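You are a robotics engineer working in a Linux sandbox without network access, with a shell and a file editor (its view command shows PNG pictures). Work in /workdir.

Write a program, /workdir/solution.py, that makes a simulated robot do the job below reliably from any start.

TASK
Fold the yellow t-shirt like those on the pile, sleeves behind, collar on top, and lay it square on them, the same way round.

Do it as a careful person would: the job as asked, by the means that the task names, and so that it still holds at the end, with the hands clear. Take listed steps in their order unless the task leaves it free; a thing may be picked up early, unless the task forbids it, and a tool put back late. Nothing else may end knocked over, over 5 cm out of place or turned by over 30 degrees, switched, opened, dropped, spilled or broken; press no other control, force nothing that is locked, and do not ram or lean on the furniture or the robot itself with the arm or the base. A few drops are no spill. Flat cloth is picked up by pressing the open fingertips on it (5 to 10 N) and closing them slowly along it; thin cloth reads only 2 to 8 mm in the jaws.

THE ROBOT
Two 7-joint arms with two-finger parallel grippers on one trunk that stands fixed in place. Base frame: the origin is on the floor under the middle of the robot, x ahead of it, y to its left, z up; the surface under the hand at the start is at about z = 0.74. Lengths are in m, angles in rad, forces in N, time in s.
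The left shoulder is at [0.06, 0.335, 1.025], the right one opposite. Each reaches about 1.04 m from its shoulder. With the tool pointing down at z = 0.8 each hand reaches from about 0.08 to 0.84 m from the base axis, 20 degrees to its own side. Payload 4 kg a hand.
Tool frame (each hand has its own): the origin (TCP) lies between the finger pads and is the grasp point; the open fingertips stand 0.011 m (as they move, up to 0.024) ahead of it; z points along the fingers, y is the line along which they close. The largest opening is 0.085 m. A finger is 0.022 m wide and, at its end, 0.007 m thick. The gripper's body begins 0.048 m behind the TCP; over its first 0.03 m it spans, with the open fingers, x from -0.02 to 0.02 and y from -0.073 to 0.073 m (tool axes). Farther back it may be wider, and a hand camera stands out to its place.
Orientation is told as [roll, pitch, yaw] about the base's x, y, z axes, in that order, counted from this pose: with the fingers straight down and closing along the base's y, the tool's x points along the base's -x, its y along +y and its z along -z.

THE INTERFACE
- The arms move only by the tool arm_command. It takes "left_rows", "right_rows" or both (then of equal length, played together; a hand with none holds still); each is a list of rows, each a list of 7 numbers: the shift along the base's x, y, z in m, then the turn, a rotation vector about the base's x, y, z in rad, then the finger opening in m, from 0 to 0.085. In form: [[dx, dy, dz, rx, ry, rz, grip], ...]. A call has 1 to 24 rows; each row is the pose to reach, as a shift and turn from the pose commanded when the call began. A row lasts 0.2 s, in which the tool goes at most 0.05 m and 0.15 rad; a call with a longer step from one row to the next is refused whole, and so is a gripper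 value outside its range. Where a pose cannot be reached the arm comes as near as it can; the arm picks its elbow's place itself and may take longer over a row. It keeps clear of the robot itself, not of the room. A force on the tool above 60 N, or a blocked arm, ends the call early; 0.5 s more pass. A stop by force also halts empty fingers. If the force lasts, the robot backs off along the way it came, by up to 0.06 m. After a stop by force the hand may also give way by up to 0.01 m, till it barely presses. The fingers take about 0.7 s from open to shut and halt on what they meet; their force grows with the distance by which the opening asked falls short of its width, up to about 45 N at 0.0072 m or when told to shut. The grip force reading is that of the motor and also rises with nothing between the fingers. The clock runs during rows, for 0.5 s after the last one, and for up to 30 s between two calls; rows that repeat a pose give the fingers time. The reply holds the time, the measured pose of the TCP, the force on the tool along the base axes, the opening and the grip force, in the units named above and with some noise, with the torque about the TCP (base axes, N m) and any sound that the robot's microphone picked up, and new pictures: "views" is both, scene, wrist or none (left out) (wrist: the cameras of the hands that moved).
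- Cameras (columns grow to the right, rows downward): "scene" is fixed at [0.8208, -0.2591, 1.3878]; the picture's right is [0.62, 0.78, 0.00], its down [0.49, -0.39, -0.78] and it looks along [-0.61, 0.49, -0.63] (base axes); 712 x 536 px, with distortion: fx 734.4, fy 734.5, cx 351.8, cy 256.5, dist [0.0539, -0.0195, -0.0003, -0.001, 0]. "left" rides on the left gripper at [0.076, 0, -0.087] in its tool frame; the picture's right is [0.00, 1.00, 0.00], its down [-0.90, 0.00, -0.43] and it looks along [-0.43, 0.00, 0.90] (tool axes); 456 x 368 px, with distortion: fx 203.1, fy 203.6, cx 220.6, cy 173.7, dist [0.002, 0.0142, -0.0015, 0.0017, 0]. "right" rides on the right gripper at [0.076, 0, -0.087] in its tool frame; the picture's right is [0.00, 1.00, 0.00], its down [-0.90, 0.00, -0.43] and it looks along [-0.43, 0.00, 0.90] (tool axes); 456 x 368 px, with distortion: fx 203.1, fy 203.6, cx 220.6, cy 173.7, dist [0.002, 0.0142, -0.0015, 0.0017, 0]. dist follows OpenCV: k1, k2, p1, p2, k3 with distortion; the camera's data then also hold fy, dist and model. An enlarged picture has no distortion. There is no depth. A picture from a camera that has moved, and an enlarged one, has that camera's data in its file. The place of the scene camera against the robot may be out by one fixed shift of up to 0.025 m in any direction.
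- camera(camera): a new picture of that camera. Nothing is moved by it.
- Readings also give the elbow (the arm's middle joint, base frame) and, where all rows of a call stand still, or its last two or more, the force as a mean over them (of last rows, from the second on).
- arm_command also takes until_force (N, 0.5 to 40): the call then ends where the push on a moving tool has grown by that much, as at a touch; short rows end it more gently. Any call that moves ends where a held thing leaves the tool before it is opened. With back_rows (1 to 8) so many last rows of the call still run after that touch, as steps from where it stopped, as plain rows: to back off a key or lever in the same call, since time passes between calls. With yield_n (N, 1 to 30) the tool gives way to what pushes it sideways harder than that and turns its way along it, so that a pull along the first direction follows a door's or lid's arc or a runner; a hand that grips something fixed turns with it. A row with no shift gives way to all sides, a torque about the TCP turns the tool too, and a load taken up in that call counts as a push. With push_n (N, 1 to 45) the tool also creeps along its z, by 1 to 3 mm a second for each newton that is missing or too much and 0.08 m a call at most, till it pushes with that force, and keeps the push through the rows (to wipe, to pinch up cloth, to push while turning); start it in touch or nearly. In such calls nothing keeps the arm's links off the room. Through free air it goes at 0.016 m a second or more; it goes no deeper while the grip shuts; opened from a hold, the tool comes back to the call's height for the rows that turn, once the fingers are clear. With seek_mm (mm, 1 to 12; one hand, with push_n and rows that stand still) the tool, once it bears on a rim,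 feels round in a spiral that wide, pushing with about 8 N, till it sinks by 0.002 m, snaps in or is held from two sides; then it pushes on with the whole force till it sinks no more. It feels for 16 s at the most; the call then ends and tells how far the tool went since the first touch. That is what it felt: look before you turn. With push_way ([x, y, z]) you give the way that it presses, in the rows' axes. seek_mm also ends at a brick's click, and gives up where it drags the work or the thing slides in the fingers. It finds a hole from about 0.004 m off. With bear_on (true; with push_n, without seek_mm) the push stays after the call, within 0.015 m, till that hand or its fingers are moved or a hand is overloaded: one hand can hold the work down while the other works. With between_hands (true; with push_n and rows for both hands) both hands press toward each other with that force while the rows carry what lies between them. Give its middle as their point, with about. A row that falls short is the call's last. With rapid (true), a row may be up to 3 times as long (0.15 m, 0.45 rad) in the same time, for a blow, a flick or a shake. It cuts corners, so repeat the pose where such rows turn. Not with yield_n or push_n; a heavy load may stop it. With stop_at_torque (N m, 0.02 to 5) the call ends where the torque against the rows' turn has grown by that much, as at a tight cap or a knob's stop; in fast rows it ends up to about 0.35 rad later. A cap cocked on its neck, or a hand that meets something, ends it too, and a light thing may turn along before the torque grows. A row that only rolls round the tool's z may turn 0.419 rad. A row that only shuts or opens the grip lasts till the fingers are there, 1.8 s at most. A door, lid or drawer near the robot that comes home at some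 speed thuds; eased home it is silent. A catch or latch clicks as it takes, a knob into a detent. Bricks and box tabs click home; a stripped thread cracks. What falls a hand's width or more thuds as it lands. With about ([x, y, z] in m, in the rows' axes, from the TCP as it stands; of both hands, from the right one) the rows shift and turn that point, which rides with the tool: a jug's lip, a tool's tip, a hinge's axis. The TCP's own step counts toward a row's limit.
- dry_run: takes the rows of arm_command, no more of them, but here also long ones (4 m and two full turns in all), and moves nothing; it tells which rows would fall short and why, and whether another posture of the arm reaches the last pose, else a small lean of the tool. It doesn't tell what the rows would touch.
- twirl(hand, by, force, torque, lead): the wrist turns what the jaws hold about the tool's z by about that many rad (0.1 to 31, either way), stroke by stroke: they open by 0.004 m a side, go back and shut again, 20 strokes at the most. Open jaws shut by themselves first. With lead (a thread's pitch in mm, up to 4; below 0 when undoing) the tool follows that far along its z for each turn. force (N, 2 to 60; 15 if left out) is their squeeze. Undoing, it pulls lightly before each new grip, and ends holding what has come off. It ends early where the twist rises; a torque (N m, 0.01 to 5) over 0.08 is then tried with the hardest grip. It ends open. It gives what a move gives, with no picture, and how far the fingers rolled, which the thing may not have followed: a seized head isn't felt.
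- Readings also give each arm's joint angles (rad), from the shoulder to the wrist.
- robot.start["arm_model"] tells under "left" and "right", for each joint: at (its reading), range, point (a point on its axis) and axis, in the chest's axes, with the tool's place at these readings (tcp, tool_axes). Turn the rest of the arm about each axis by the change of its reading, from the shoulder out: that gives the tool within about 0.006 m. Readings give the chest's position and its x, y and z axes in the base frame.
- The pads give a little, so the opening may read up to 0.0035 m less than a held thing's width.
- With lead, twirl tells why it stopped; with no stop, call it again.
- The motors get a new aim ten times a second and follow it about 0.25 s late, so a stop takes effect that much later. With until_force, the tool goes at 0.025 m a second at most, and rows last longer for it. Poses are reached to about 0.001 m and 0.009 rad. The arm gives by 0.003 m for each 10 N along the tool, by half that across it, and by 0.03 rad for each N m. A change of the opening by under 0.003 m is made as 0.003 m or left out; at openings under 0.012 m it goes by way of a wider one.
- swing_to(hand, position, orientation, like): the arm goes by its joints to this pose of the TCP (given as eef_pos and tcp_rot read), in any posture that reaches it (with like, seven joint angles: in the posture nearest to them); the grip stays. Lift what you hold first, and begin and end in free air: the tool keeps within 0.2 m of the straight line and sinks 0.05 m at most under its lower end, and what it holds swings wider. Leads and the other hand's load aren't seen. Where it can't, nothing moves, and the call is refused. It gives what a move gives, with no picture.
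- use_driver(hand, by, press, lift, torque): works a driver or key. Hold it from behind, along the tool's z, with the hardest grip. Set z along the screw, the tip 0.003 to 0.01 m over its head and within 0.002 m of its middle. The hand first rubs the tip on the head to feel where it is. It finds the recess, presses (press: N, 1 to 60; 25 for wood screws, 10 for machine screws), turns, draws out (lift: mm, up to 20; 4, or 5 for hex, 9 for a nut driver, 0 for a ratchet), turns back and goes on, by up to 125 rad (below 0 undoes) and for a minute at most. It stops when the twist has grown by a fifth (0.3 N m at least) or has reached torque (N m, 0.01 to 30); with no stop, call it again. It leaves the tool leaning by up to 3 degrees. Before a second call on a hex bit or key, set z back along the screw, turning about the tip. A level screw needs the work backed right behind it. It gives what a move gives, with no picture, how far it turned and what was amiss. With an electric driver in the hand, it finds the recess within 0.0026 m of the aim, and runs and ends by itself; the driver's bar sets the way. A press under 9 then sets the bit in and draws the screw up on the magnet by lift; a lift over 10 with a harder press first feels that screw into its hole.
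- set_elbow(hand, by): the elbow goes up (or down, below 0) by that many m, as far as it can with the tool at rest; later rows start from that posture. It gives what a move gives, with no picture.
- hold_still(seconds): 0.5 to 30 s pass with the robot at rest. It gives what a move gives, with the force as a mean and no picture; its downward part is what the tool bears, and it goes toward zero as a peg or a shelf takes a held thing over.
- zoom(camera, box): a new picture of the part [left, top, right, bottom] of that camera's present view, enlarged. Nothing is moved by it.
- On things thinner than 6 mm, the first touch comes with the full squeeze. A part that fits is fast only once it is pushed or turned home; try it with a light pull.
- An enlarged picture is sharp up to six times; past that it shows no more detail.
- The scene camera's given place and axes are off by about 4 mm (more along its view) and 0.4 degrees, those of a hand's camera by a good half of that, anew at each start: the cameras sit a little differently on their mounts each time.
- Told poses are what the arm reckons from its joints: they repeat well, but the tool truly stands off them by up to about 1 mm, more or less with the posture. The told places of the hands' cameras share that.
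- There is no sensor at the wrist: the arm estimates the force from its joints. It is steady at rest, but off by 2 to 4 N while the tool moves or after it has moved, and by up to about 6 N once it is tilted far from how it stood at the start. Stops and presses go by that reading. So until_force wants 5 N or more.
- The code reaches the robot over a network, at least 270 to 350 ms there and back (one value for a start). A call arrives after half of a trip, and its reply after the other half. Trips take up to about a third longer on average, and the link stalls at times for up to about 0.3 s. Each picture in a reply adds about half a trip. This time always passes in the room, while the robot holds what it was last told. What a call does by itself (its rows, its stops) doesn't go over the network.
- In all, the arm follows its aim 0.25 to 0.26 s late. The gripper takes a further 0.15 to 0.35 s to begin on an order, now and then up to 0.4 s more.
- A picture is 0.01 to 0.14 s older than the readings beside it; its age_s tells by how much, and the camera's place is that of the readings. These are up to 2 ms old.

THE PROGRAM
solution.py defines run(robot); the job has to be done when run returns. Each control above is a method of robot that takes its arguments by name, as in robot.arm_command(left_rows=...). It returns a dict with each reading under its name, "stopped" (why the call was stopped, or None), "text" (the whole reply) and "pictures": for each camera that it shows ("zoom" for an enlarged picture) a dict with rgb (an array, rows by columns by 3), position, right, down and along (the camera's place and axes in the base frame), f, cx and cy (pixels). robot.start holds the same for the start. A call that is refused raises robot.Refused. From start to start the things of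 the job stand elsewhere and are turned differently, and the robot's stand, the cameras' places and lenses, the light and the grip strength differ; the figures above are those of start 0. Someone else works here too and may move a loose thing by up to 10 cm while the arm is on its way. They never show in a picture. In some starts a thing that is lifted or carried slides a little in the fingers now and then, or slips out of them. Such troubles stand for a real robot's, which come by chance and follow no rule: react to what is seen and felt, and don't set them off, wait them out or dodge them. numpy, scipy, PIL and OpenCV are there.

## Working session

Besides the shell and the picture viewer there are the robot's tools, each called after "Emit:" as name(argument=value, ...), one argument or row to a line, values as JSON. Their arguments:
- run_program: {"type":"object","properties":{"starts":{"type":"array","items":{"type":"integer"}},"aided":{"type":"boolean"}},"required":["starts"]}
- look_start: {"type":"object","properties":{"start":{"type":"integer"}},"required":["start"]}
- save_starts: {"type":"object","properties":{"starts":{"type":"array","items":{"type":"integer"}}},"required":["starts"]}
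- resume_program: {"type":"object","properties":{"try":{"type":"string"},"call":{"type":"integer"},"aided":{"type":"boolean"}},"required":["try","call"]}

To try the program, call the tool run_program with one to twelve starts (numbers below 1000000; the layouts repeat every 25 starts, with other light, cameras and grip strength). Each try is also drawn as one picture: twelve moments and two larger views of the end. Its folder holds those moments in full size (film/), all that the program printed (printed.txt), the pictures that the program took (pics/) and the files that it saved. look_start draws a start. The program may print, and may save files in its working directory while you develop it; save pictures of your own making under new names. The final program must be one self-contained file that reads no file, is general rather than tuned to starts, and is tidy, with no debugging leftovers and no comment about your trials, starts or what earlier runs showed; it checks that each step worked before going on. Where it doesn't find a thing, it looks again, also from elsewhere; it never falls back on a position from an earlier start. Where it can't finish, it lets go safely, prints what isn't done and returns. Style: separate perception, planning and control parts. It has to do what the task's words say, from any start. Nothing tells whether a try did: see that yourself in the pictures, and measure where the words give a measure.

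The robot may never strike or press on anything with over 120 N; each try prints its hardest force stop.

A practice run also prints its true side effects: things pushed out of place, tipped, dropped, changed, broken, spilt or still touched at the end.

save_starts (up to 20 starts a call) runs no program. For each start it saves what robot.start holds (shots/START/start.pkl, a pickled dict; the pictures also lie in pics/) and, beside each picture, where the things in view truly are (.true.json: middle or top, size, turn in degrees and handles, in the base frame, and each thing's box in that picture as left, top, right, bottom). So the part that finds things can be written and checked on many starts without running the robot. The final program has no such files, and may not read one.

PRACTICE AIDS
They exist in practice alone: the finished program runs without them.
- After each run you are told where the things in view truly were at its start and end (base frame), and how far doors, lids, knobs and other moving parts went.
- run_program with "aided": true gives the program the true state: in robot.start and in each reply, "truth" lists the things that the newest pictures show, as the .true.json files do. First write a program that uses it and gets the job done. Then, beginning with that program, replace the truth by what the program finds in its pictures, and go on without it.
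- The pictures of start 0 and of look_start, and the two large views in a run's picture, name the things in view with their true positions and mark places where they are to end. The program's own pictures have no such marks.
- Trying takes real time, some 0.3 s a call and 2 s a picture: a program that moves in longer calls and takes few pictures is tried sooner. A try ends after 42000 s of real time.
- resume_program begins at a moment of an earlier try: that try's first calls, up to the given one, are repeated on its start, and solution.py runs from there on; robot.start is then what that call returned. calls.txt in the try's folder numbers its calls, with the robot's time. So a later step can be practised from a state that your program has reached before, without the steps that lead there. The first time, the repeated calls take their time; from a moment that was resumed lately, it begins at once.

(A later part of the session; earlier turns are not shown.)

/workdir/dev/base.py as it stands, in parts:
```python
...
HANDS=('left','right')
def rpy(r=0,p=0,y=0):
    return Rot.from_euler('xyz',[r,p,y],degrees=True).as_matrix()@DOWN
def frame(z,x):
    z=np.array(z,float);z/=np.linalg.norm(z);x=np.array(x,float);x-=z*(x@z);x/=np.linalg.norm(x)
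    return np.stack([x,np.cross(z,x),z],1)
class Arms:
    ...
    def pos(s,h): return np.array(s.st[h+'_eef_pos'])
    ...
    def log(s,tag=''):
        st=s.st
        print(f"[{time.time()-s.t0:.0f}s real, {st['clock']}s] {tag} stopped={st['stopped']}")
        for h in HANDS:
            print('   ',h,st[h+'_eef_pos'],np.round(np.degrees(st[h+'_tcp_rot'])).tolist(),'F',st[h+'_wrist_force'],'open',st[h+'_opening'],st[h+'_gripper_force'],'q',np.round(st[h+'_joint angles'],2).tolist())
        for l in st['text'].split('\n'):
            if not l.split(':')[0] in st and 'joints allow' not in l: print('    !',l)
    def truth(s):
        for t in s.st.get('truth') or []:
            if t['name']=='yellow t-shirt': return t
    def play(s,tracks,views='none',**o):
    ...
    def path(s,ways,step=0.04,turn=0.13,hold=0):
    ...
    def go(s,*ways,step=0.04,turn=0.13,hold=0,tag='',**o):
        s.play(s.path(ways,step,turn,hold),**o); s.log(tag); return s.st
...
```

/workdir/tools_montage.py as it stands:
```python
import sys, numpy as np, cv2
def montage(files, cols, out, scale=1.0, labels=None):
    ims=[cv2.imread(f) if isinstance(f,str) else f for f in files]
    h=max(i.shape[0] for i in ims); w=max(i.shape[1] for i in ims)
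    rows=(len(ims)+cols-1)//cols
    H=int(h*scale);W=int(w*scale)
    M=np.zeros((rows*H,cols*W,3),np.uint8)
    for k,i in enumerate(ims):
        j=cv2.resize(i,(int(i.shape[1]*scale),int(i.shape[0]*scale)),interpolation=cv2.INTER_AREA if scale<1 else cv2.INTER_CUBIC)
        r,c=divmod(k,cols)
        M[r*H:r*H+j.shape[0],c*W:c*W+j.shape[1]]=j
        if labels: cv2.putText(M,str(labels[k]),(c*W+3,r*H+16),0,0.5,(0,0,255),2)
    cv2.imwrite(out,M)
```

View /workdir/tmp/a.png

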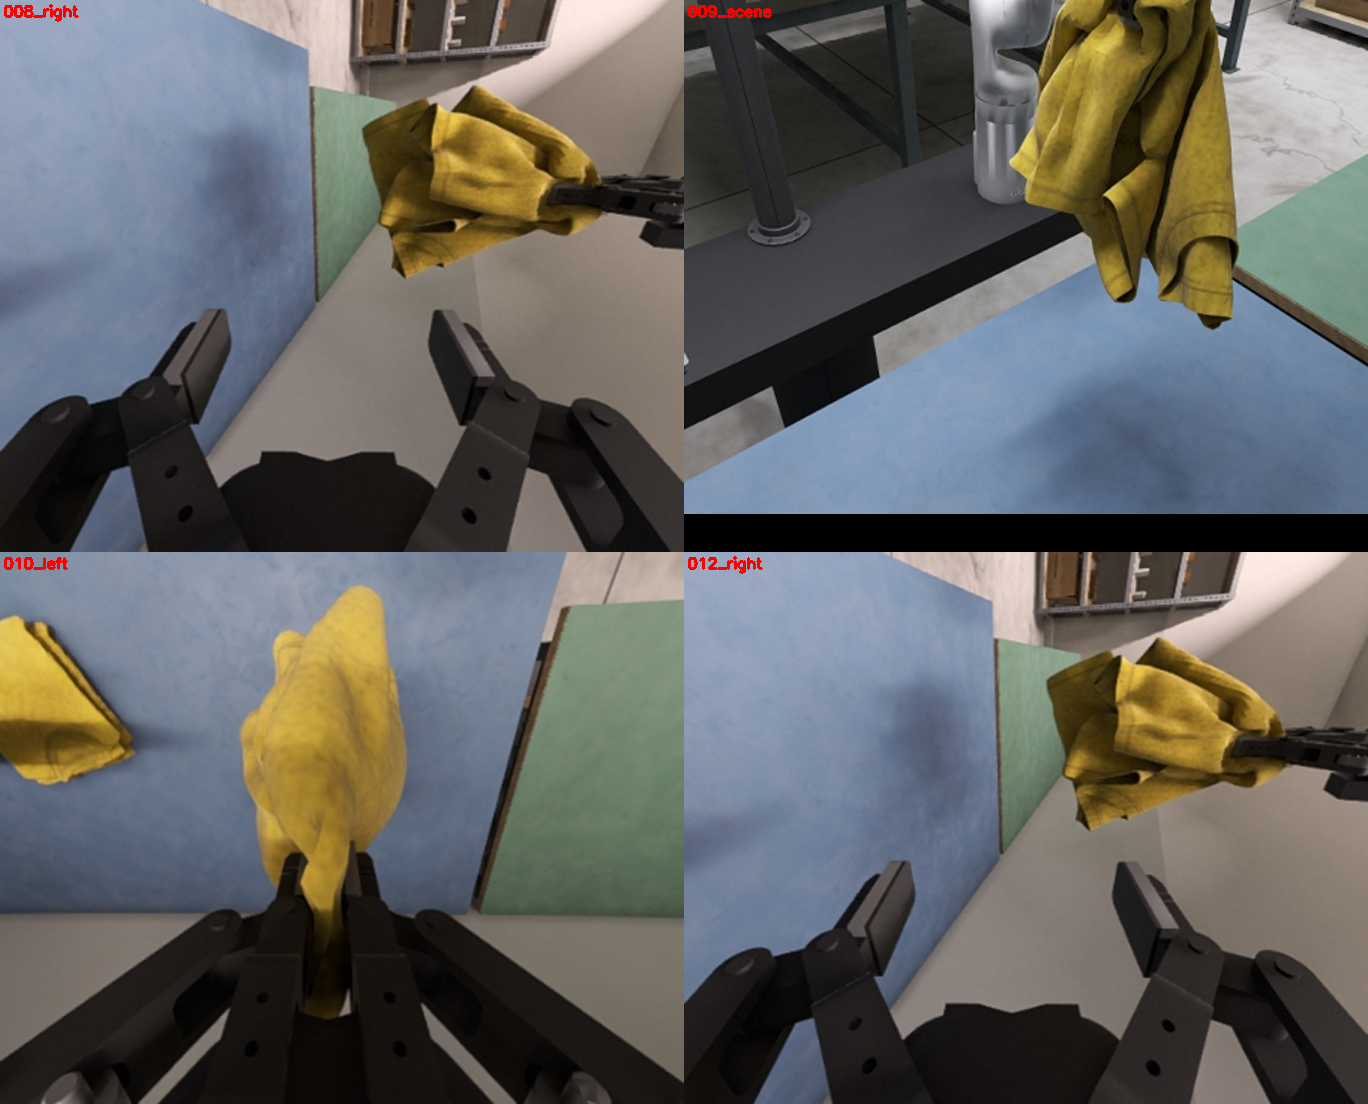

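```bash
cd /workdir; cat > dev/cam.py <<'E'
def project(pic,P):
    d=np.asarray(P,float)-pic['position']
    z=d@pic['along']; zz=np.maximum(z,1e-3)
    x=d@pic['right']/zz; y=d@pic['down']/zz
    if 'dist' in pic:
        k1,k2,p1,p2,k3=pic['dist']; r2=np.minimum(x*x+y*y,3.0)
        g=1+r2*(k1+r2*(k2+r2*k3))
        x,y=x*g+2*p1*x*y+p2*(r2+2*x*x),y*g+p1*(r2+2*y*y)+2*p2*x*y
    return np.stack([pic['cx']+pic['f']*x,pic['cy']+pic.get('fy',pic['f'])*y],-1),z
def ortho(pic,x0,x1,y0,y1,res=0.002,z=0.742):
    xs=np.arange(x1,x0,-res);ys=np.arange(y1,y0,-res)
    X,Y=np.meshgrid(xs,ys,indexing='ij')
    uv,d=project(pic,np.stack([X,Y,np.full_like(X,z)],-1))
    uv[d<0.02]=-99
    return cv2.remap(pic['rgb'],uv[...,0].astype('f4'),uv[...,1].astype('f4'),cv2.INTER_LINEAR)
E
cat > util.py <<'E'
import json,glob,os,pickle,numpy as np,cv2
exec(open('/workdir/dev/cam.py').read())
from tools_montage import montage
def load(f):
    f=f.replace('.png','')
    p=json.load(open(f+'.json'))
    for k in ('position','right','down','along','dist'):
        if k in p: p[k]=np.array(p[k])
    p['rgb']=cv2.imread(f+'.png')[...,::-1].copy()
    return p
def run_dir(n): return glob.glob(f'/workdir/runs/{int(n):03d}_*')[0]
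E
python3 -c "
from util import *
ims=[]
for i in range(25):
    o=[ortho(load(f'shots/{i}/pics/000_{c}'),-0.1,1.15,-1.25,0.95,0.006) for c in('left','right','scene')]
    im=np.zeros_like(o[0])
    for k in (2,1,0):
        m=o[k].max(-1)>60; im[m]=o[k][m]
    im=im[...,::-1].copy()
    for y in (0.335,-0.335):
        cv2.circle(im,(int((0.95-y)/0.006),int((1.15-0.06)/0.006)),int(0.73/0.006),(0,0,255),1)
    ims.append(im)
montage(ims,5,'tmp/a.png',1.0,list(range(25)))
"
```

```text
(no output)
```

View /workdir/tmp/a.png

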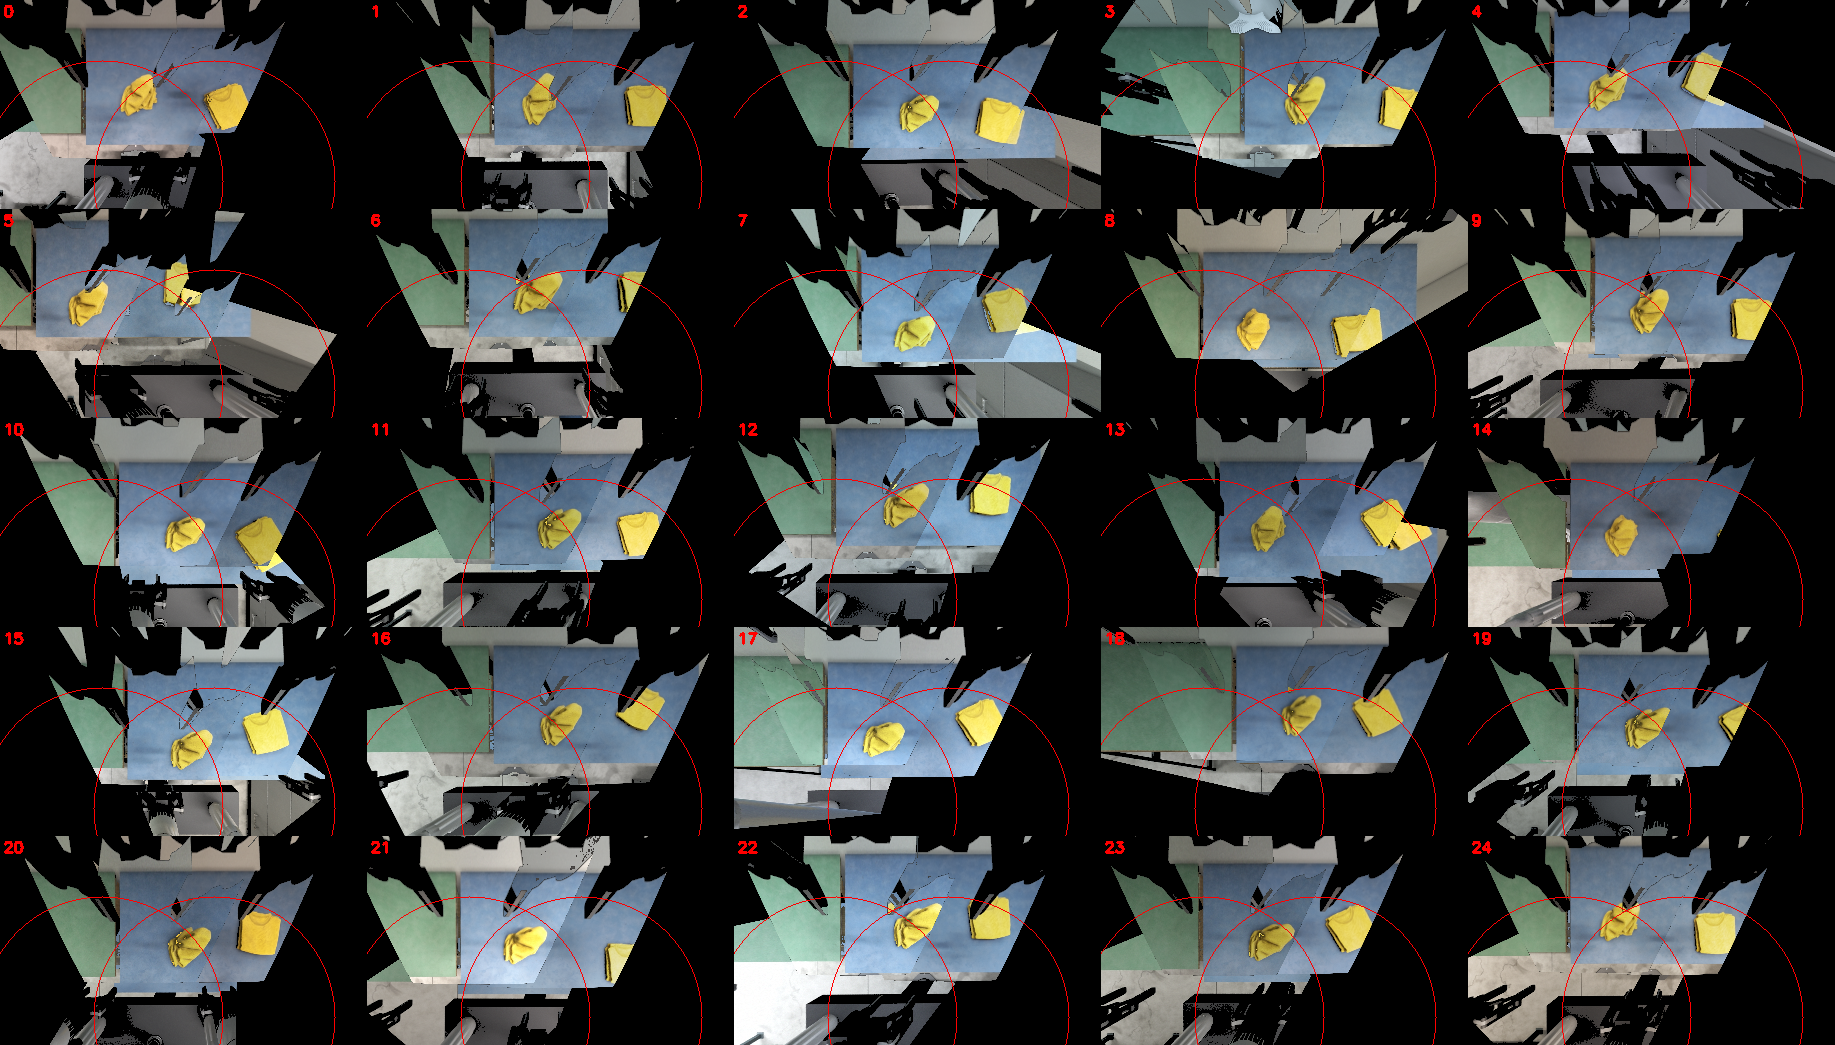

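```bash
cd /workdir; python3 -c "
from util import *
ims=[]
for i,c in [(2,'scene'),(3,'scene'),(8,'scene'),(10,'scene'),(13,'scene'),(17,'scene'),(18,'scene'),(22,'scene'),(1,'scene'),(17,'left'),(17,'right'),(4,'right')]:
    p=load(f'shots/{i}/pics/000_{c}')
    t=[t for t in json.load(open(f'shots/{i}/pics/000_left.true.json'))['things'] if t['name']=='yellow t-shirt'][0]
    uv,d=project(p,np.array(t['own_corners']+[t['neck'],t['centre']]))
    s=1.6*734/p['f']*d[-1]/0.7
    M=np.array([[s,0,230-s*uv[-1,0]],[0,s,200-s*uv[-1,1]]])
    im=cv2.warpAffine(p['rgb'][...,::-1].copy(),M,(460,400),flags=cv2.INTER_CUBIC)
    for k,n in enumerate(['h0','h1','s0','s1','n']):
        q=tuple((M@[*uv[k],1]).astype(int)); cv2.circle(im,q,3,(0,0,255),-1); cv2.putText(im,n,q,0,0.5,(0,0,255),1)
    ims.append(im)
montage(ims,4,'tmp/a.png',1.0)
"
```

```text
(no output)
```

View /workdir/tmp/a.png

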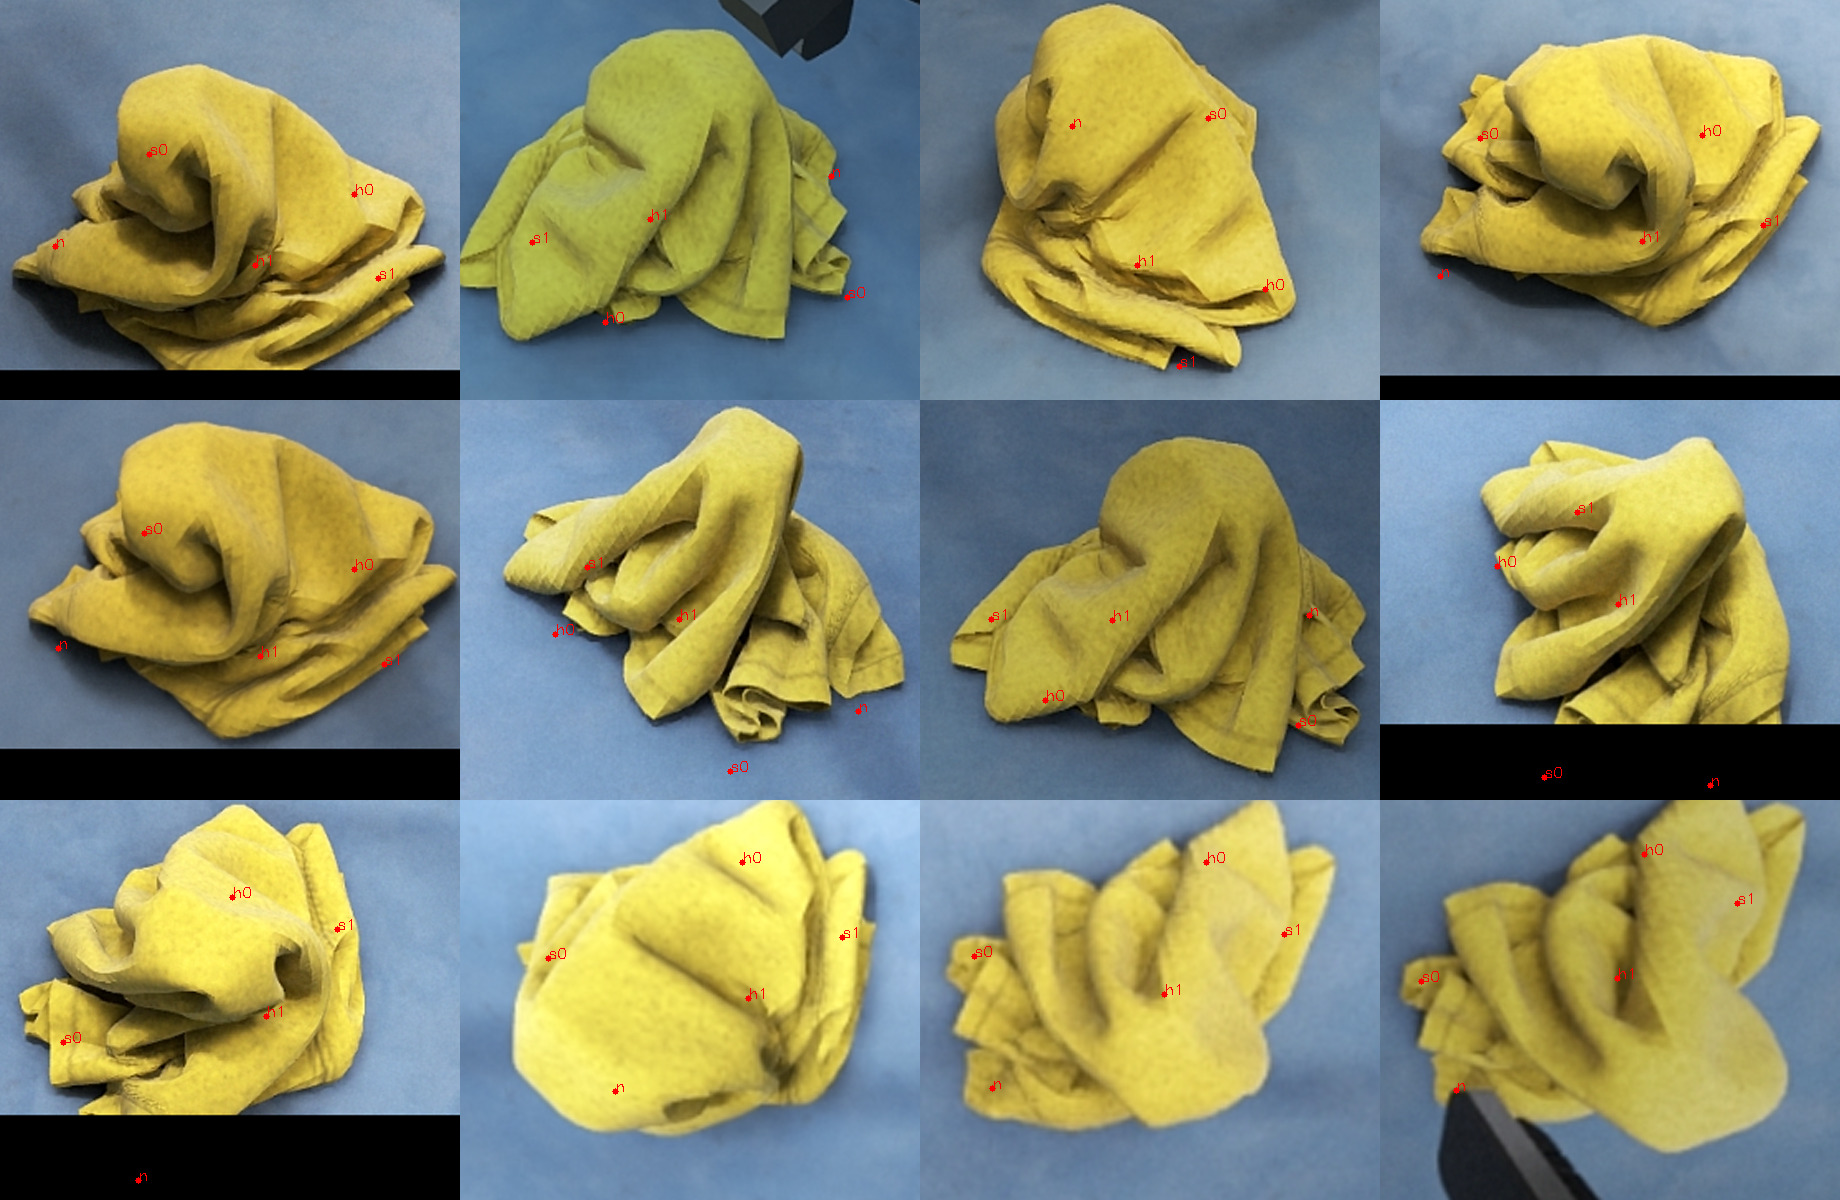

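```bash
cd /workdir; cat > dev/reach.py <<'E'
SHOULDER={'left':np.array([0.06,0.335,1.025]),'right':np.array([0.06,-0.335,1.025])}
UP=np.array([0,0,1.])
def unit(v):
    v=np.array(v,float); return v/np.linalg.norm(v)
def v3(xy,z): return np.array([xy[0],xy[1],z])
def feasible(h,p,R,reach=0.70,bend=108):
    w=np.array(p)-0.31*R[:,2]-SHOULDER[h]; d=np.linalg.norm(w)
    if d>reach or d<0.28: return False
    a=(0.421**2-0.314**2+d*d)/(2*d); up=unit(UP-w*w[2]/d**2)
    fore=unit(w-(w/d*a+up*np.sqrt(0.421**2-a*a)))
    return fore@R[:,2]>np.cos(np.radians(bend))
def leaned(u,tilt):
    u=unit([u[0],u[1],0]); t=np.radians(tilt)
    return frame(-UP*np.cos(t)+u*np.sin(t),u*np.cos(t)+UP*np.sin(t))
def pose_at(h,p,u,least=0,most=90):
    for t in range(least,most+1,3):
        if feasible(h,p,leaned(u,t)): return leaned(u,t)
    print('   infeasible',h,p,u)
    return leaned(u,most)
def tip_drop(R,w):
    ahead=0.024-(0.0572-np.sqrt(0.0572**2-(w/2-0.005)**2))*0.93
    return -R[2,2]*ahead+0.011*abs(R[2,0])
E
python3 - <<'E'
import json,numpy as np
from util import *
T={}
for i in range(25):
    t=[t for t in json.load(open(f'shots/{i}/pics/000_left.true.json'))['things'] if t['name']=='yellow t-shirt'][0]
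    o=ortho(load(f'shots/{i}/pics/000_left'),0.1,1.2,-0.5,0.9,0.002).astype(int)
    m=(o[...,2]-o[...,0]>20)&(o[...,2]>o[...,1]+5)
    rows=np.where(m.sum(1)>40)[0]; cols=np.where(m.sum(0)>40)[0]
    T[tuple(t['centre'][:2])]=(i,round(1.2-rows[0]*0.002-0.70,3),round(0.9-cols[0]*0.002,3))
    print(i,t['centre'],1.2-rows[0]*0.002,1.2-rows[-1]*0.002,0.9-cols[0]*0.002)
open('dev/ids.py','w').write('IDS='+repr({k:(int(v[0]),float(v[1]),float(v[2])) for k,v in T.items()})+'\n')
E
```

```text
0 [0.563, 0.125, 0.775] 0.972 0.2879999999999999 0.436
1 [0.523, -0.071, 0.775] 0.988 0.2839999999999999 0.18800000000000006
2 [0.474, -0.135, 0.775] 0.8879999999999999 0.2659999999999999 0.238
3 [0.527, -0.245, 0.775] 0.984 0.2859999999999999 0.09399999999999997
4 [0.604, 0.136, 0.775] 1.0839999999999999 0.3839999999999999 0.436
5 [0.567, 0.45, 0.775] 1.068 0.3859999999999999 0.734
6 [0.621, -0.036, 0.775] 1.0859999999999999 0.3879999999999999 0.33999999999999997
7 [0.398, -0.117, 0.775] 0.9339999999999999 0.23399999999999999 0.19000000000000006
8 [0.43, 0.047, 0.775] 0.8799999999999999 0.2519999999999999 0.33599999999999997
9 [0.532, -0.112, 0.775] 0.976 0.2839999999999999 0.19000000000000006
10 [0.46, -0.139, 0.775] 0.8839999999999999 0.2639999999999999 0.24
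11 [0.485, -0.164, 0.775] 0.94 0.2739999999999999 0.18800000000000006
12 [0.608, -0.041, 0.775] 1.0879999999999999 0.3859999999999999 0.33999999999999997
13 [0.473, -0.043, 0.775] 0.8859999999999999 0.19799999999999995 0.242
14 [0.45, 0.037, 0.775] 0.8619999999999999 0.24199999999999988 0.33599999999999997
15 [0.412, -0.17, 0.775] 0.9239999999999999 0.238 0.18800000000000006
16 [0.562, -0.183, 0.775] 1.036 0.33399999999999996 0.19400000000000006
17 [0.479, 0.072, 0.775] 0.94 0.32399999999999995 0.392
18 [0.621, -0.224, 0.775] 1.034 0.352 0.14200000000000002
19 [0.544, -0.084, 0.775] 0.982 0.33599999999999997 0.28800000000000003
20 [0.483, -0.147, 0.775] 0.9339999999999999 0.2719999999999999 0.23399999999999999
21 [0.494, 0.033, 0.775] 0.9339999999999999 0.2619999999999999 0.392
22 [0.598, -0.093, 0.775] 1.046 0.32999999999999996 0.28800000000000003
23 [0.516, -0.032, 0.775] 0.98 0.31599999999999995 0.33999999999999997
24 [0.623, 0.055, 0.775] 1.0839999999999999 0.3899999999999999 0.33799999999999997
```

```bash
cd /workdir; cat > dev/e2.py <<'E'
def run(robot):
    A=Arms(robot)
    t=A.truth(); c=np.array(t['centre'])
    sid,front,left=IDS[tuple(t['centre'][:2])]
    k=[0,8,14,17,21,23,13,1,19,10,7,9].index(sid)
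    radial=k%2==1; w=[0.045,0.065][k//2%2]; style=['drag','fling','drag'][k//4]; press=[0.0,0.0,0.003][k//4]
    print('variant',sid,radial,w,style,press)
    tips={'right':np.array(t['own_corners'][2]),'left':np.array(t['own_corners'][3])}
    P={};R={}
    for h,sg in (('left',1),('right',-1)):
        out=unit((tips[h]-c)[:2]); P[h]=tips[h][:2]-out*0.008
        u=np.array([out[1],-out[0]])*sg if radial else out
        R[h]=pose_at(h,v3(P[h],0.76),u,most=30)
    A.go({'left':(v3(P['left']+[0,0.08],1.03),rpy(0,0,80),w),'right':(v3(P['right']-[0,0.08],1.03),rpy(0,0,-80),w)},
         {h:(v3(P[h],0.90),R[h]) for h in HANDS},step=0.048,turn=0.145,tag='above')
    Z={h:0.742-press+tip_drop(R[h],w) for h in HANDS}
    A.go({h:(v3(P[h],Z[h]+0.012),) for h in HANDS},{**{h:(v3(P[h],Z[h]),) for h in HANDS},'n':2},tag='down',views='scene')
    A.go({h:(None,None,0.0) for h in HANDS},tag='shut')
    yc=left-0.33; xf=front+0.50
    half=0.2
    def pair(x,z,half,least=0):
        o={}
        for h,sg in (('left',1),('right',-1)):
            p=np.array([x,yc+sg*half,z]); o[h]=(p,pose_at(h,p,(p-SHOULDER[h])[:2]*[1,0.6],least))
        return o
    A.go({h:(v3(P[h],0.85),) for h in HANDS},pair(0.58,1.33,0.19,36),step=0.048,turn=0.145,tag='lift',views='scene')
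    print(A.truth())
    A.go(pair(0.58,1.33,0.23,36),step=0.02,tag='stretch',views='scene')
    print(A.truth())
    if style=='drag':
        A.go(pair(xf,1.28,0.23,36),pair((xf+front+0.05)/2,1.0,0.23),pair(front+0.05,0.775,0.23),step=0.048,turn=0.145,tag='lay')
    else:
        A.go(pair(front+0.1,1.28,0.23,21),step=0.048,turn=0.145,tag='back')
        tr=A.path([pair(front+0.46,1.22,0.23,45),pair(front+0.40,1.0,0.23,24),pair(front+0.05,0.775,0.23)],step=0.13,turn=0.4)
        A.play(tr,rapid=True);A.log('fling')
    A.go({h:(None,None,0.04) for h in HANDS},tag='open')
    def view(h,sg):
        p=np.array([front+0.30-0.1*sg,yc+sg*0.12,1.24]); return (p,pose_at(h,p,(1,0),18),0.0)
    A.go({h:(A.pos(h)+[0,0,0.08],) for h in HANDS},{'left':view('left',1),'right':view('right',-1)},step=0.048,turn=0.145,tag='view',views='both')
    print(A.truth())
    A.st=robot.hold_still(seconds=2);A.log('hold')
    A.st=robot.hold_still(seconds=2);A.log('hold')
E
cat dev/base.py dev/reach.py dev/ids.py dev/e2.py > solution.py
cat > mock.py <<'E'
"""Kinematics-free stand-in for the robot: checks row limits and counts robot time."""
import pickle,json,sys,numpy as np,copy
from scipy.spatial.transform import Rotation as Rot
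D=np.diag([-1.,1,-1])
class Mock:
    class Refused(Exception): pass
    def __init__(s,i):
        st=pickle.load(open(f'/workdir/shots/{i}/start.pkl','rb'))
        if 'pictures' not in st: st['pictures']={c:st.pop(c) for c in ('scene','left','right')}
        st['truth']=json.load(open(f'/workdir/shots/{i}/pics/000_left.true.json'))['things']
        s.start=st; s.st=copy.copy(st)
    def arm_command(s,left_rows=None,right_rows=None,views='none',rapid=False,**o):
        st=copy.copy(s.st); n=0
        for h,rows in (('left',left_rows),('right',right_rows)):
            if not rows: continue
            r=np.array([[0]*7]+rows); n=len(rows); assert n<=24
            k=3 if rapid else 1
            assert np.linalg.norm(np.diff(r[:,:3],axis=0),axis=1).max()<=0.05*k+1e-9,'step'
            Q=Rot.from_rotvec(r[:,3:6]); assert (Q[1:]*Q[:-1].inv()).magnitude().max()<=0.15*k+1e-9,'turn'
            assert r[:,6].min()>=0 and r[:,6].max()<=0.085
            st[h+'_eef_pos']=np.round(np.array(st[h+'_eef_pos'])+r[-1,:3],4).tolist()
            st[h+'_tcp_rot']=(Q[-1]*Rot.from_euler('xyz',st[h+'_tcp_rot'])).as_euler('xyz').tolist()
            st[h+'_opening']=max(r[-1,6],0.004)
        st['clock']=round(st['clock']+0.2*n+0.9,1); s.st=st; return st
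    def hold_still(s,seconds): return s.st
    def camera(s,camera): return s.st
    def zoom(s,camera,box): return {**s.st,'pictures':{'zoom':s.st['pictures'][camera]}}
if __name__=='__main__':
    import solution
    for i in sys.argv[1:]: solution.run(Mock(int(i)))
E
python3 mock.py 0 8 14 17 21 23 13 1 19 10 7 9 | grep -E "variant|infeas|hold" ; python3 mock.py 21 | cut -c1-100
```

```text
variant 0 False 0.045 drag 0.0
   infeasible left [0.322 0.336 0.775] [0.262  0.0006]
[0s real, 27.3s] hold stopped=None
[0s real, 27.3s] hold stopped=None
variant 8 True 0.045 drag 0.0
   infeasible left [0.23  0.236 0.775] [ 0.17   -0.0594]
   infeasible right [ 0.23  -0.224  0.775] [0.17   0.0666]
[0s real, 26.3s] hold stopped=None
[0s real, 26.3s] hold stopped=None
variant 14 False 0.065 drag 0.0
[0s real, 27.7s] hold stopped=None
[0s real, 27.7s] hold stopped=None
variant 17 True 0.065 drag 0.0
   infeasible left [0.29  0.292 0.775] [ 0.23   -0.0258]
[0s real, 25.3s] hold stopped=None
[0s real, 25.3s] hold stopped=None
variant 21 False 0.045 fling 0.0
   infeasible left [0.284 0.292 0.775] [ 0.224  -0.0258]
[0s real, 26.8s] hold stopped=None
[0s real, 26.8s] hold stopped=None
variant 23 True 0.045 fling 0.0
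[0s real, 24.6s] hold stopped=None
[0s real, 24.6s] hold stopped=None
variant 13 False 0.065 fling 0.0
   infeasible left [0.236 0.142 0.775] [ 0.176  -0.1158]
[0s real, 27.6s] hold stopped=None
[0s real, 27.6s] hold stopped=None
variant 1 True 0.065 fling 0.0
[0s real, 24.8s] hold stopped=None
[0s real, 24.8s] hold stopped=None
variant 19 False 0.045 drag 0.003
[0s real, 27.5s] hold stopped=None
[0s real, 27.5s] hold stopped=None
variant 10 True 0.045 drag 0.003
   infeasible left [0.234 0.14  0.775] [ 0.174 -0.117]
[0s real, 25.5s] hold stopped=None
[0s real, 25.5s] hold stopped=None
variant 7 False 0.065 drag 0.003
   infeasible right [ 0.284 -0.37   0.775] [ 0.224 -0.021]
[0s real, 26.9s] hold stopped=None
[0s real, 26.9s] hold stopped=None
variant 9 True 0.065 drag 0.003
   infeasible right [ 0.326 -0.37   0.775] [ 0.266 -0.021]
[0s real, 26.3s] hold stopped=None
[0s real, 26.3s] hold stopped=None
variant 21 False 0.045 fling 0.0
[0s real, 8.0s] above stopped=None
    left [0.451, 0.1081, 0.9] [0.0, 0.0, -60.0] F [0.0, 0.0, 0.0] open 0.045 0.1 q [-0.82, 0.69, -1.
    right [0.4931, -0.06, 0.9] [0.0, 0.0, 89.0] F [0.0, 0.0, 0.0] open 0.045 0.0 q [0.04, 0.29, -0.5
[0s real, 10.1s] down stopped=None
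    left [0.451, 0.1081, 0.7634] [0.0, 0.0, -60.0] F [0.0, 0.0, 0.0] open 0.045 0.1 q [-0.82, 0.69, 
    right [0.4931, -0.06, 0.7634] [0.0, 0.0, 89.0] F [0.0, 0.0, 0.0] open 0.045 0.0 q [0.04, 0.29, -
[0s real, 11.2s] shut stopped=None
    left [0.451, 0.1081, 0.7634] [0.0, 0.0, -60.0] F [0.0, 0.0, 0.0] open 0.004 0.1 q [-0.82, 0.69, 
    right [0.4931, -0.06, 0.7634] [0.0, 0.0, 89.0] F [0.0, 0.0, 0.0] open 0.004 0.0 q [0.04, 0.29, -
[0s real, 15.7s] lift stopped=None
    left [0.58, 0.252, 1.33] [0.0, 36.0, 175.0] F [0.0, 0.0, 0.0] open 0.004 0.1 q [-0.82, 0.69, -1.
    right [0.58, -0.128, 1.33] [-0.0, 36.0, -167.0] F [0.0, 0.0, 0.0] open 0.004 0.0 q [0.04, 0.29, 
{'name': 'yellow t-shirt', 'centre': [0.494, 0.033, 0.775], 'corners': [[0.399, 0.119, 0.743], [0.48
[0s real, 17.2s] stretch stopped=None
    left [0.58, 0.292, 1.33] [0.0, 36.0, 177.0] F [0.0, 0.0, 0.0] open 0.004 0.1 q [-0.82, 0.69, -1.
    right [0.58, -0.168, 1.33] [0.0, 36.0, -169.0] F [0.0, 0.0, 0.0] open 0.004 0.0 q [0.04, 0.29, -
{'name': 'yellow t-shirt', 'centre': [0.494, 0.033, 0.775], 'corners': [[0.399, 0.119, 0.743], [0.48
[0s real, 19.3s] back stopped=None
    left [0.334, 0.292, 1.28] [0.0, 21.0, 175.0] F [0.0, 0.0, 0.0] open 0.004 0.1 q [-0.82, 0.69, -1
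    right [0.334, -0.168, 1.28] [0.0, 21.0, -160.0] F [0.0, 0.0, 0.0] open 0.004 0.0 q [0.04, 0.29, 
   infeasible left [0.284 0.292 0.775] [ 0.224  -0.0258]
[0s real, 22.0s] fling stopped=None
    left [0.284, 0.292, 0.775] [-173.0, 90.0, 0.0] F [0.0, 0.0, 0.0] open 0.004 0.1 q [-0.82, 0.69, 
    right [0.284, -0.168, 0.775] [0.0, 0.0, -156.0] F [0.0, 0.0, 0.0] open 0.004 0.0 q [0.04, 0.29, 
[0s real, 23.1s] open stopped=None
    left [0.284, 0.292, 0.775] [-173.0, 90.0, 0.0] F [0.0, 0.0, 0.0] open 0.04 0.1 q [-0.82, 0.69, -
    right [0.284, -0.168, 0.775] [0.0, 0.0, -156.0] F [0.0, 0.0, 0.0] open 0.04 0.0 q [0.04, 0.29, -
[0s real, 26.8s] view stopped=None
    left [0.434, 0.182, 1.24] [0.0, 18.0, 180.0] F [0.0, 0.0, 0.0] open 0.004 0.1 q [-0.82, 0.69, -1
    right [0.634, -0.058, 1.24] [0.0, 30.0, -180.0] F [0.0, 0.0, 0.0] open 0.004 0.0 q [0.04, 0.29, 
{'name': 'yellow t-shirt', 'centre': [0.494, 0.033, 0.775], 'corners': [[0.399, 0.119, 0.743], [0.48
[0s real, 26.8s] hold stopped=None
    left [0.434, 0.182, 1.24] [0.0, 18.0, 180.0] F [0.0, 0.0, 0.0] open 0.004 0.1 q [-0.82, 0.69, -1
    right [0.634, -0.058, 1.24] [0.0, 30.0, -180.0] F [0.0, 0.0, 0.0] open 0.004 0.0 q [0.04, 0.29, 
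[0s real, 26.8s] hold stopped=None
    left [0.434, 0.182, 1.24] [0.0, 18.0, 180.0] F [0.0, 0.0, 0.0] open 0.004 0.1 q [-0.82, 0.69, -1
    right [0.634, -0.058, 1.24] [0.0, 30.0, -180.0] F [0.0, 0.0, 0.0] open 0.004 0.0 q [0.04, 0.29, 
/workdir/solution.py:56: UserWarning: Gimbal lock detected. Setting third angle to zero since it is not possible to uniquely determine all angles.
  s.play(s.path(ways,step,turn,hold),**o); s.log(tag); return s.st
/workdir/solution.py:118: UserWarning: Gimbal lock detected. Setting third angle to zero since it is not possible to uniquely determine all angles.
  A.play(tr,rapid=True);A.log('fling')
/workdir/solution.py:118: UserWarning: Gimbal lock detected. Setting third angle to zero since it is not possible to uniquely determine all angles.
  A.play(tr,rapid=True);A.log('fling')
/workdir/solution.py:56: UserWarning: Gimbal lock detected. Setting third angle to zero since it is not possible to uniquely determine all angles.
  s.play(s.path(ways,step,turn,hold),**o); s.log(tag); return s.st
```

```bash
cd /workdir; python3 - <<'E'
s=open('dev/reach.py').read()
s=s.replace("d<0.28","d<0.255").replace("    return leaned(u,most)","    return leaned(u,least)")
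open('dev/reach.py','w').write(s)
s=open('dev/e2.py').read()
s=s.replace("        R[h]=pose_at(h,v3(P[h],0.76),u,most=30)","        if radial and u[0]<0: u=-u\n        R[h]=pose_at(h,v3(P[h],0.76),u,most=30)")
s=s.replace("    k=[0,8","    front=max(front,0.27)\n    k=[0,8")
open('dev/e2.py','w').write(s)
E
cat dev/base.py dev/reach.py dev/ids.py dev/e2.py > solution.py
python3 mock.py 0 8 14 17 21 23 13 1 19 10 7 9 | grep -A2 -E "variant|infeas|above" | grep -v -E "above|--"| cut -c1-80
```

```text
variant 0 False 0.045 drag 0.0
    left [0.5347, 0.2055, 0.9] [0.0, 0.0, -71.0] F [0.0, 0.0, 0.0] open 0.045 0.
    right [0.5473, 0.0329, 0.9] [0.0, 0.0, 80.0] F [0.0, 0.0, 0.0] open 0.045 0.
variant 8 True 0.045 drag 0.0
    left [0.3532, 0.0845, 0.9] [0.0, 0.0, -116.0] F [0.0, 0.0, 0.0] open 0.045 0
    right [0.4816, -0.0303, 0.9] [0.0, 0.0, -146.0] F [0.0, 0.0, 0.0] open 0.045
variant 14 False 0.065 drag 0.0
    left [0.3731, 0.0764, 0.9] [0.0, 0.0, -27.0] F [0.0, 0.0, 0.0] open 0.065 0.
    right [0.5016, -0.0403, 0.9] [0.0, 0.0, 124.0] F [0.0, 0.0, 0.0] open 0.065 
variant 17 True 0.065 drag 0.0
    left [0.4497, 0.1525, 0.9] [0.0, 0.0, -160.0] F [0.0, 0.0, 0.0] open 0.065 0
    right [0.4615, -0.0201, 0.9] [0.0, 0.0, 169.0] F [0.0, 0.0, 0.0] open 0.065 
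variant 21 False 0.045 fling 0.0
    left [0.451, 0.1081, 0.9] [0.0, 0.0, -60.0] F [0.0, 0.0, 0.0] open 0.045 0.1
    right [0.4931, -0.06, 0.9] [0.0, 0.0, 89.0] F [0.0, 0.0, 0.0] open 0.045 0.0
variant 23 True 0.045 fling 0.0
    left [0.4767, 0.0439, 0.9] [0.0, 0.0, -153.0] F [0.0, 0.0, 0.0] open 0.045 0
    right [0.5114, -0.125, 0.9] [0.0, 0.0, 177.0] F [0.0, 0.0, 0.0] open 0.045 0
variant 13 False 0.065 fling 0.0
    left [0.4099, 0.0156, 0.9] [0.0, 0.0, -43.0] F [0.0, 0.0, 0.0] open 0.065 0.
    right [0.5006, -0.1314, 0.9] [0.0, 0.0, 107.0] F [0.0, 0.0, 0.0] open 0.065 
variant 1 True 0.065 fling 0.0
    left [0.459, -0.0143, 0.9] [0.0, 0.0, -132.0] F [0.0, 0.0, 0.0] open 0.065 0
    right [0.5534, -0.1584, 0.9] [0.0, 0.0, -161.0] F [0.0, 0.0, 0.0] open 0.065
variant 19 False 0.045 drag 0.003
    left [0.4882, -0.0181, 0.9] [0.0, 0.0, -50.0] F [0.0, 0.0, 0.0] open 0.045 0
    right [0.5606, -0.1751, 0.9] [0.0, 0.0, 100.0] F [0.0, 0.0, 0.0] open 0.045 
variant 10 True 0.045 drag 0.003
    left [0.4234, -0.0622, 0.9] [0.0, 0.0, -155.0] F [0.0, 0.0, 0.0] open 0.045 
    right [0.4517, -0.232, 0.9] [0.0, 0.0, 175.0] F [0.0, 0.0, 0.0] open 0.045 0
variant 7 False 0.065 drag 0.003
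    left [0.3751, -0.0337, 0.9] [0.0, 0.0, -75.0] F [0.0, 0.0, 0.0] open 0.065 0
    right [0.375, -0.2072, 0.9] [0.0, 0.0, 76.0] F [0.0, 0.0, 0.0] open 0.065 0.
variant 9 True 0.065 drag 0.003
    left [0.456, -0.0708, 0.9] [0.0, 0.0, -118.0] F [0.0, 0.0, 0.0] open 0.065 0
    right [0.5808, -0.1912, 0.9] [0.0, 0.0, -148.0] F [0.0, 0.0, 0.0] open 0.065
```

```bash
cd /workdir; python3 - <<'E'
s=open('dev/e2.py').read()
s=s.replace("""    A.go({'left':(v3(P['left']+[0,0.08],1.03),rpy(0,0,80),w),'right':(v3(P['right']-[0,0.08],1.03),rpy(0,0,-80),w)},
""","""    robot.arm_command(left_rows=[[0,0,0,0,0,np.pi*i/8,w] for i in range(1,9)],right_rows=[[0,0,0,0,0,-np.pi*i/8,w] for i in range(1,9)])
    A.st=robot.hold_still(seconds=0.5); A.grip={h:w for h in HANDS}; A.log('rolled')
    A.go({'left':(v3(P['left']+[0,0.06],0.98),R['left']),'right':(v3(P['right']-[0,0.06],0.98),R['right'])},
""")
open('dev/e2.py','w').write(s)
s=open('mock.py').read()
s=s.replace("assert (Q[1:]*Q[:-1].inv()).magnitude().max()<=0.15*k+1e-9,'turn'","assert (Q[1:]*Q[:-1].inv()).magnitude().max()<=(0.15*k if r[:,:5].any() else 0.419)+1e-9,'turn'")
open('mock.py','w').write(s)
E
cat dev/base.py dev/reach.py dev/ids.py dev/e2.py > solution.py
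python3 mock.py 0 8 14 17 21 23 13 1 19 10 7 9 | grep -E "infeas|view"
```

```text
[0s real, 25.5s] view stopped=None
[0s real, 23.7s] view stopped=None
[0s real, 27.5s] view stopped=None
[0s real, 22.5s] view stopped=None
[0s real, 25.6s] view stopped=None
[0s real, 22.4s] view stopped=None
[0s real, 26.6s] view stopped=None
[0s real, 22.6s] view stopped=None
[0s real, 26.5s] view stopped=None
[0s real, 22.9s] view stopped=None
[0s real, 25.3s] view stopped=None
[0s real, 23.3s] view stopped=None
```

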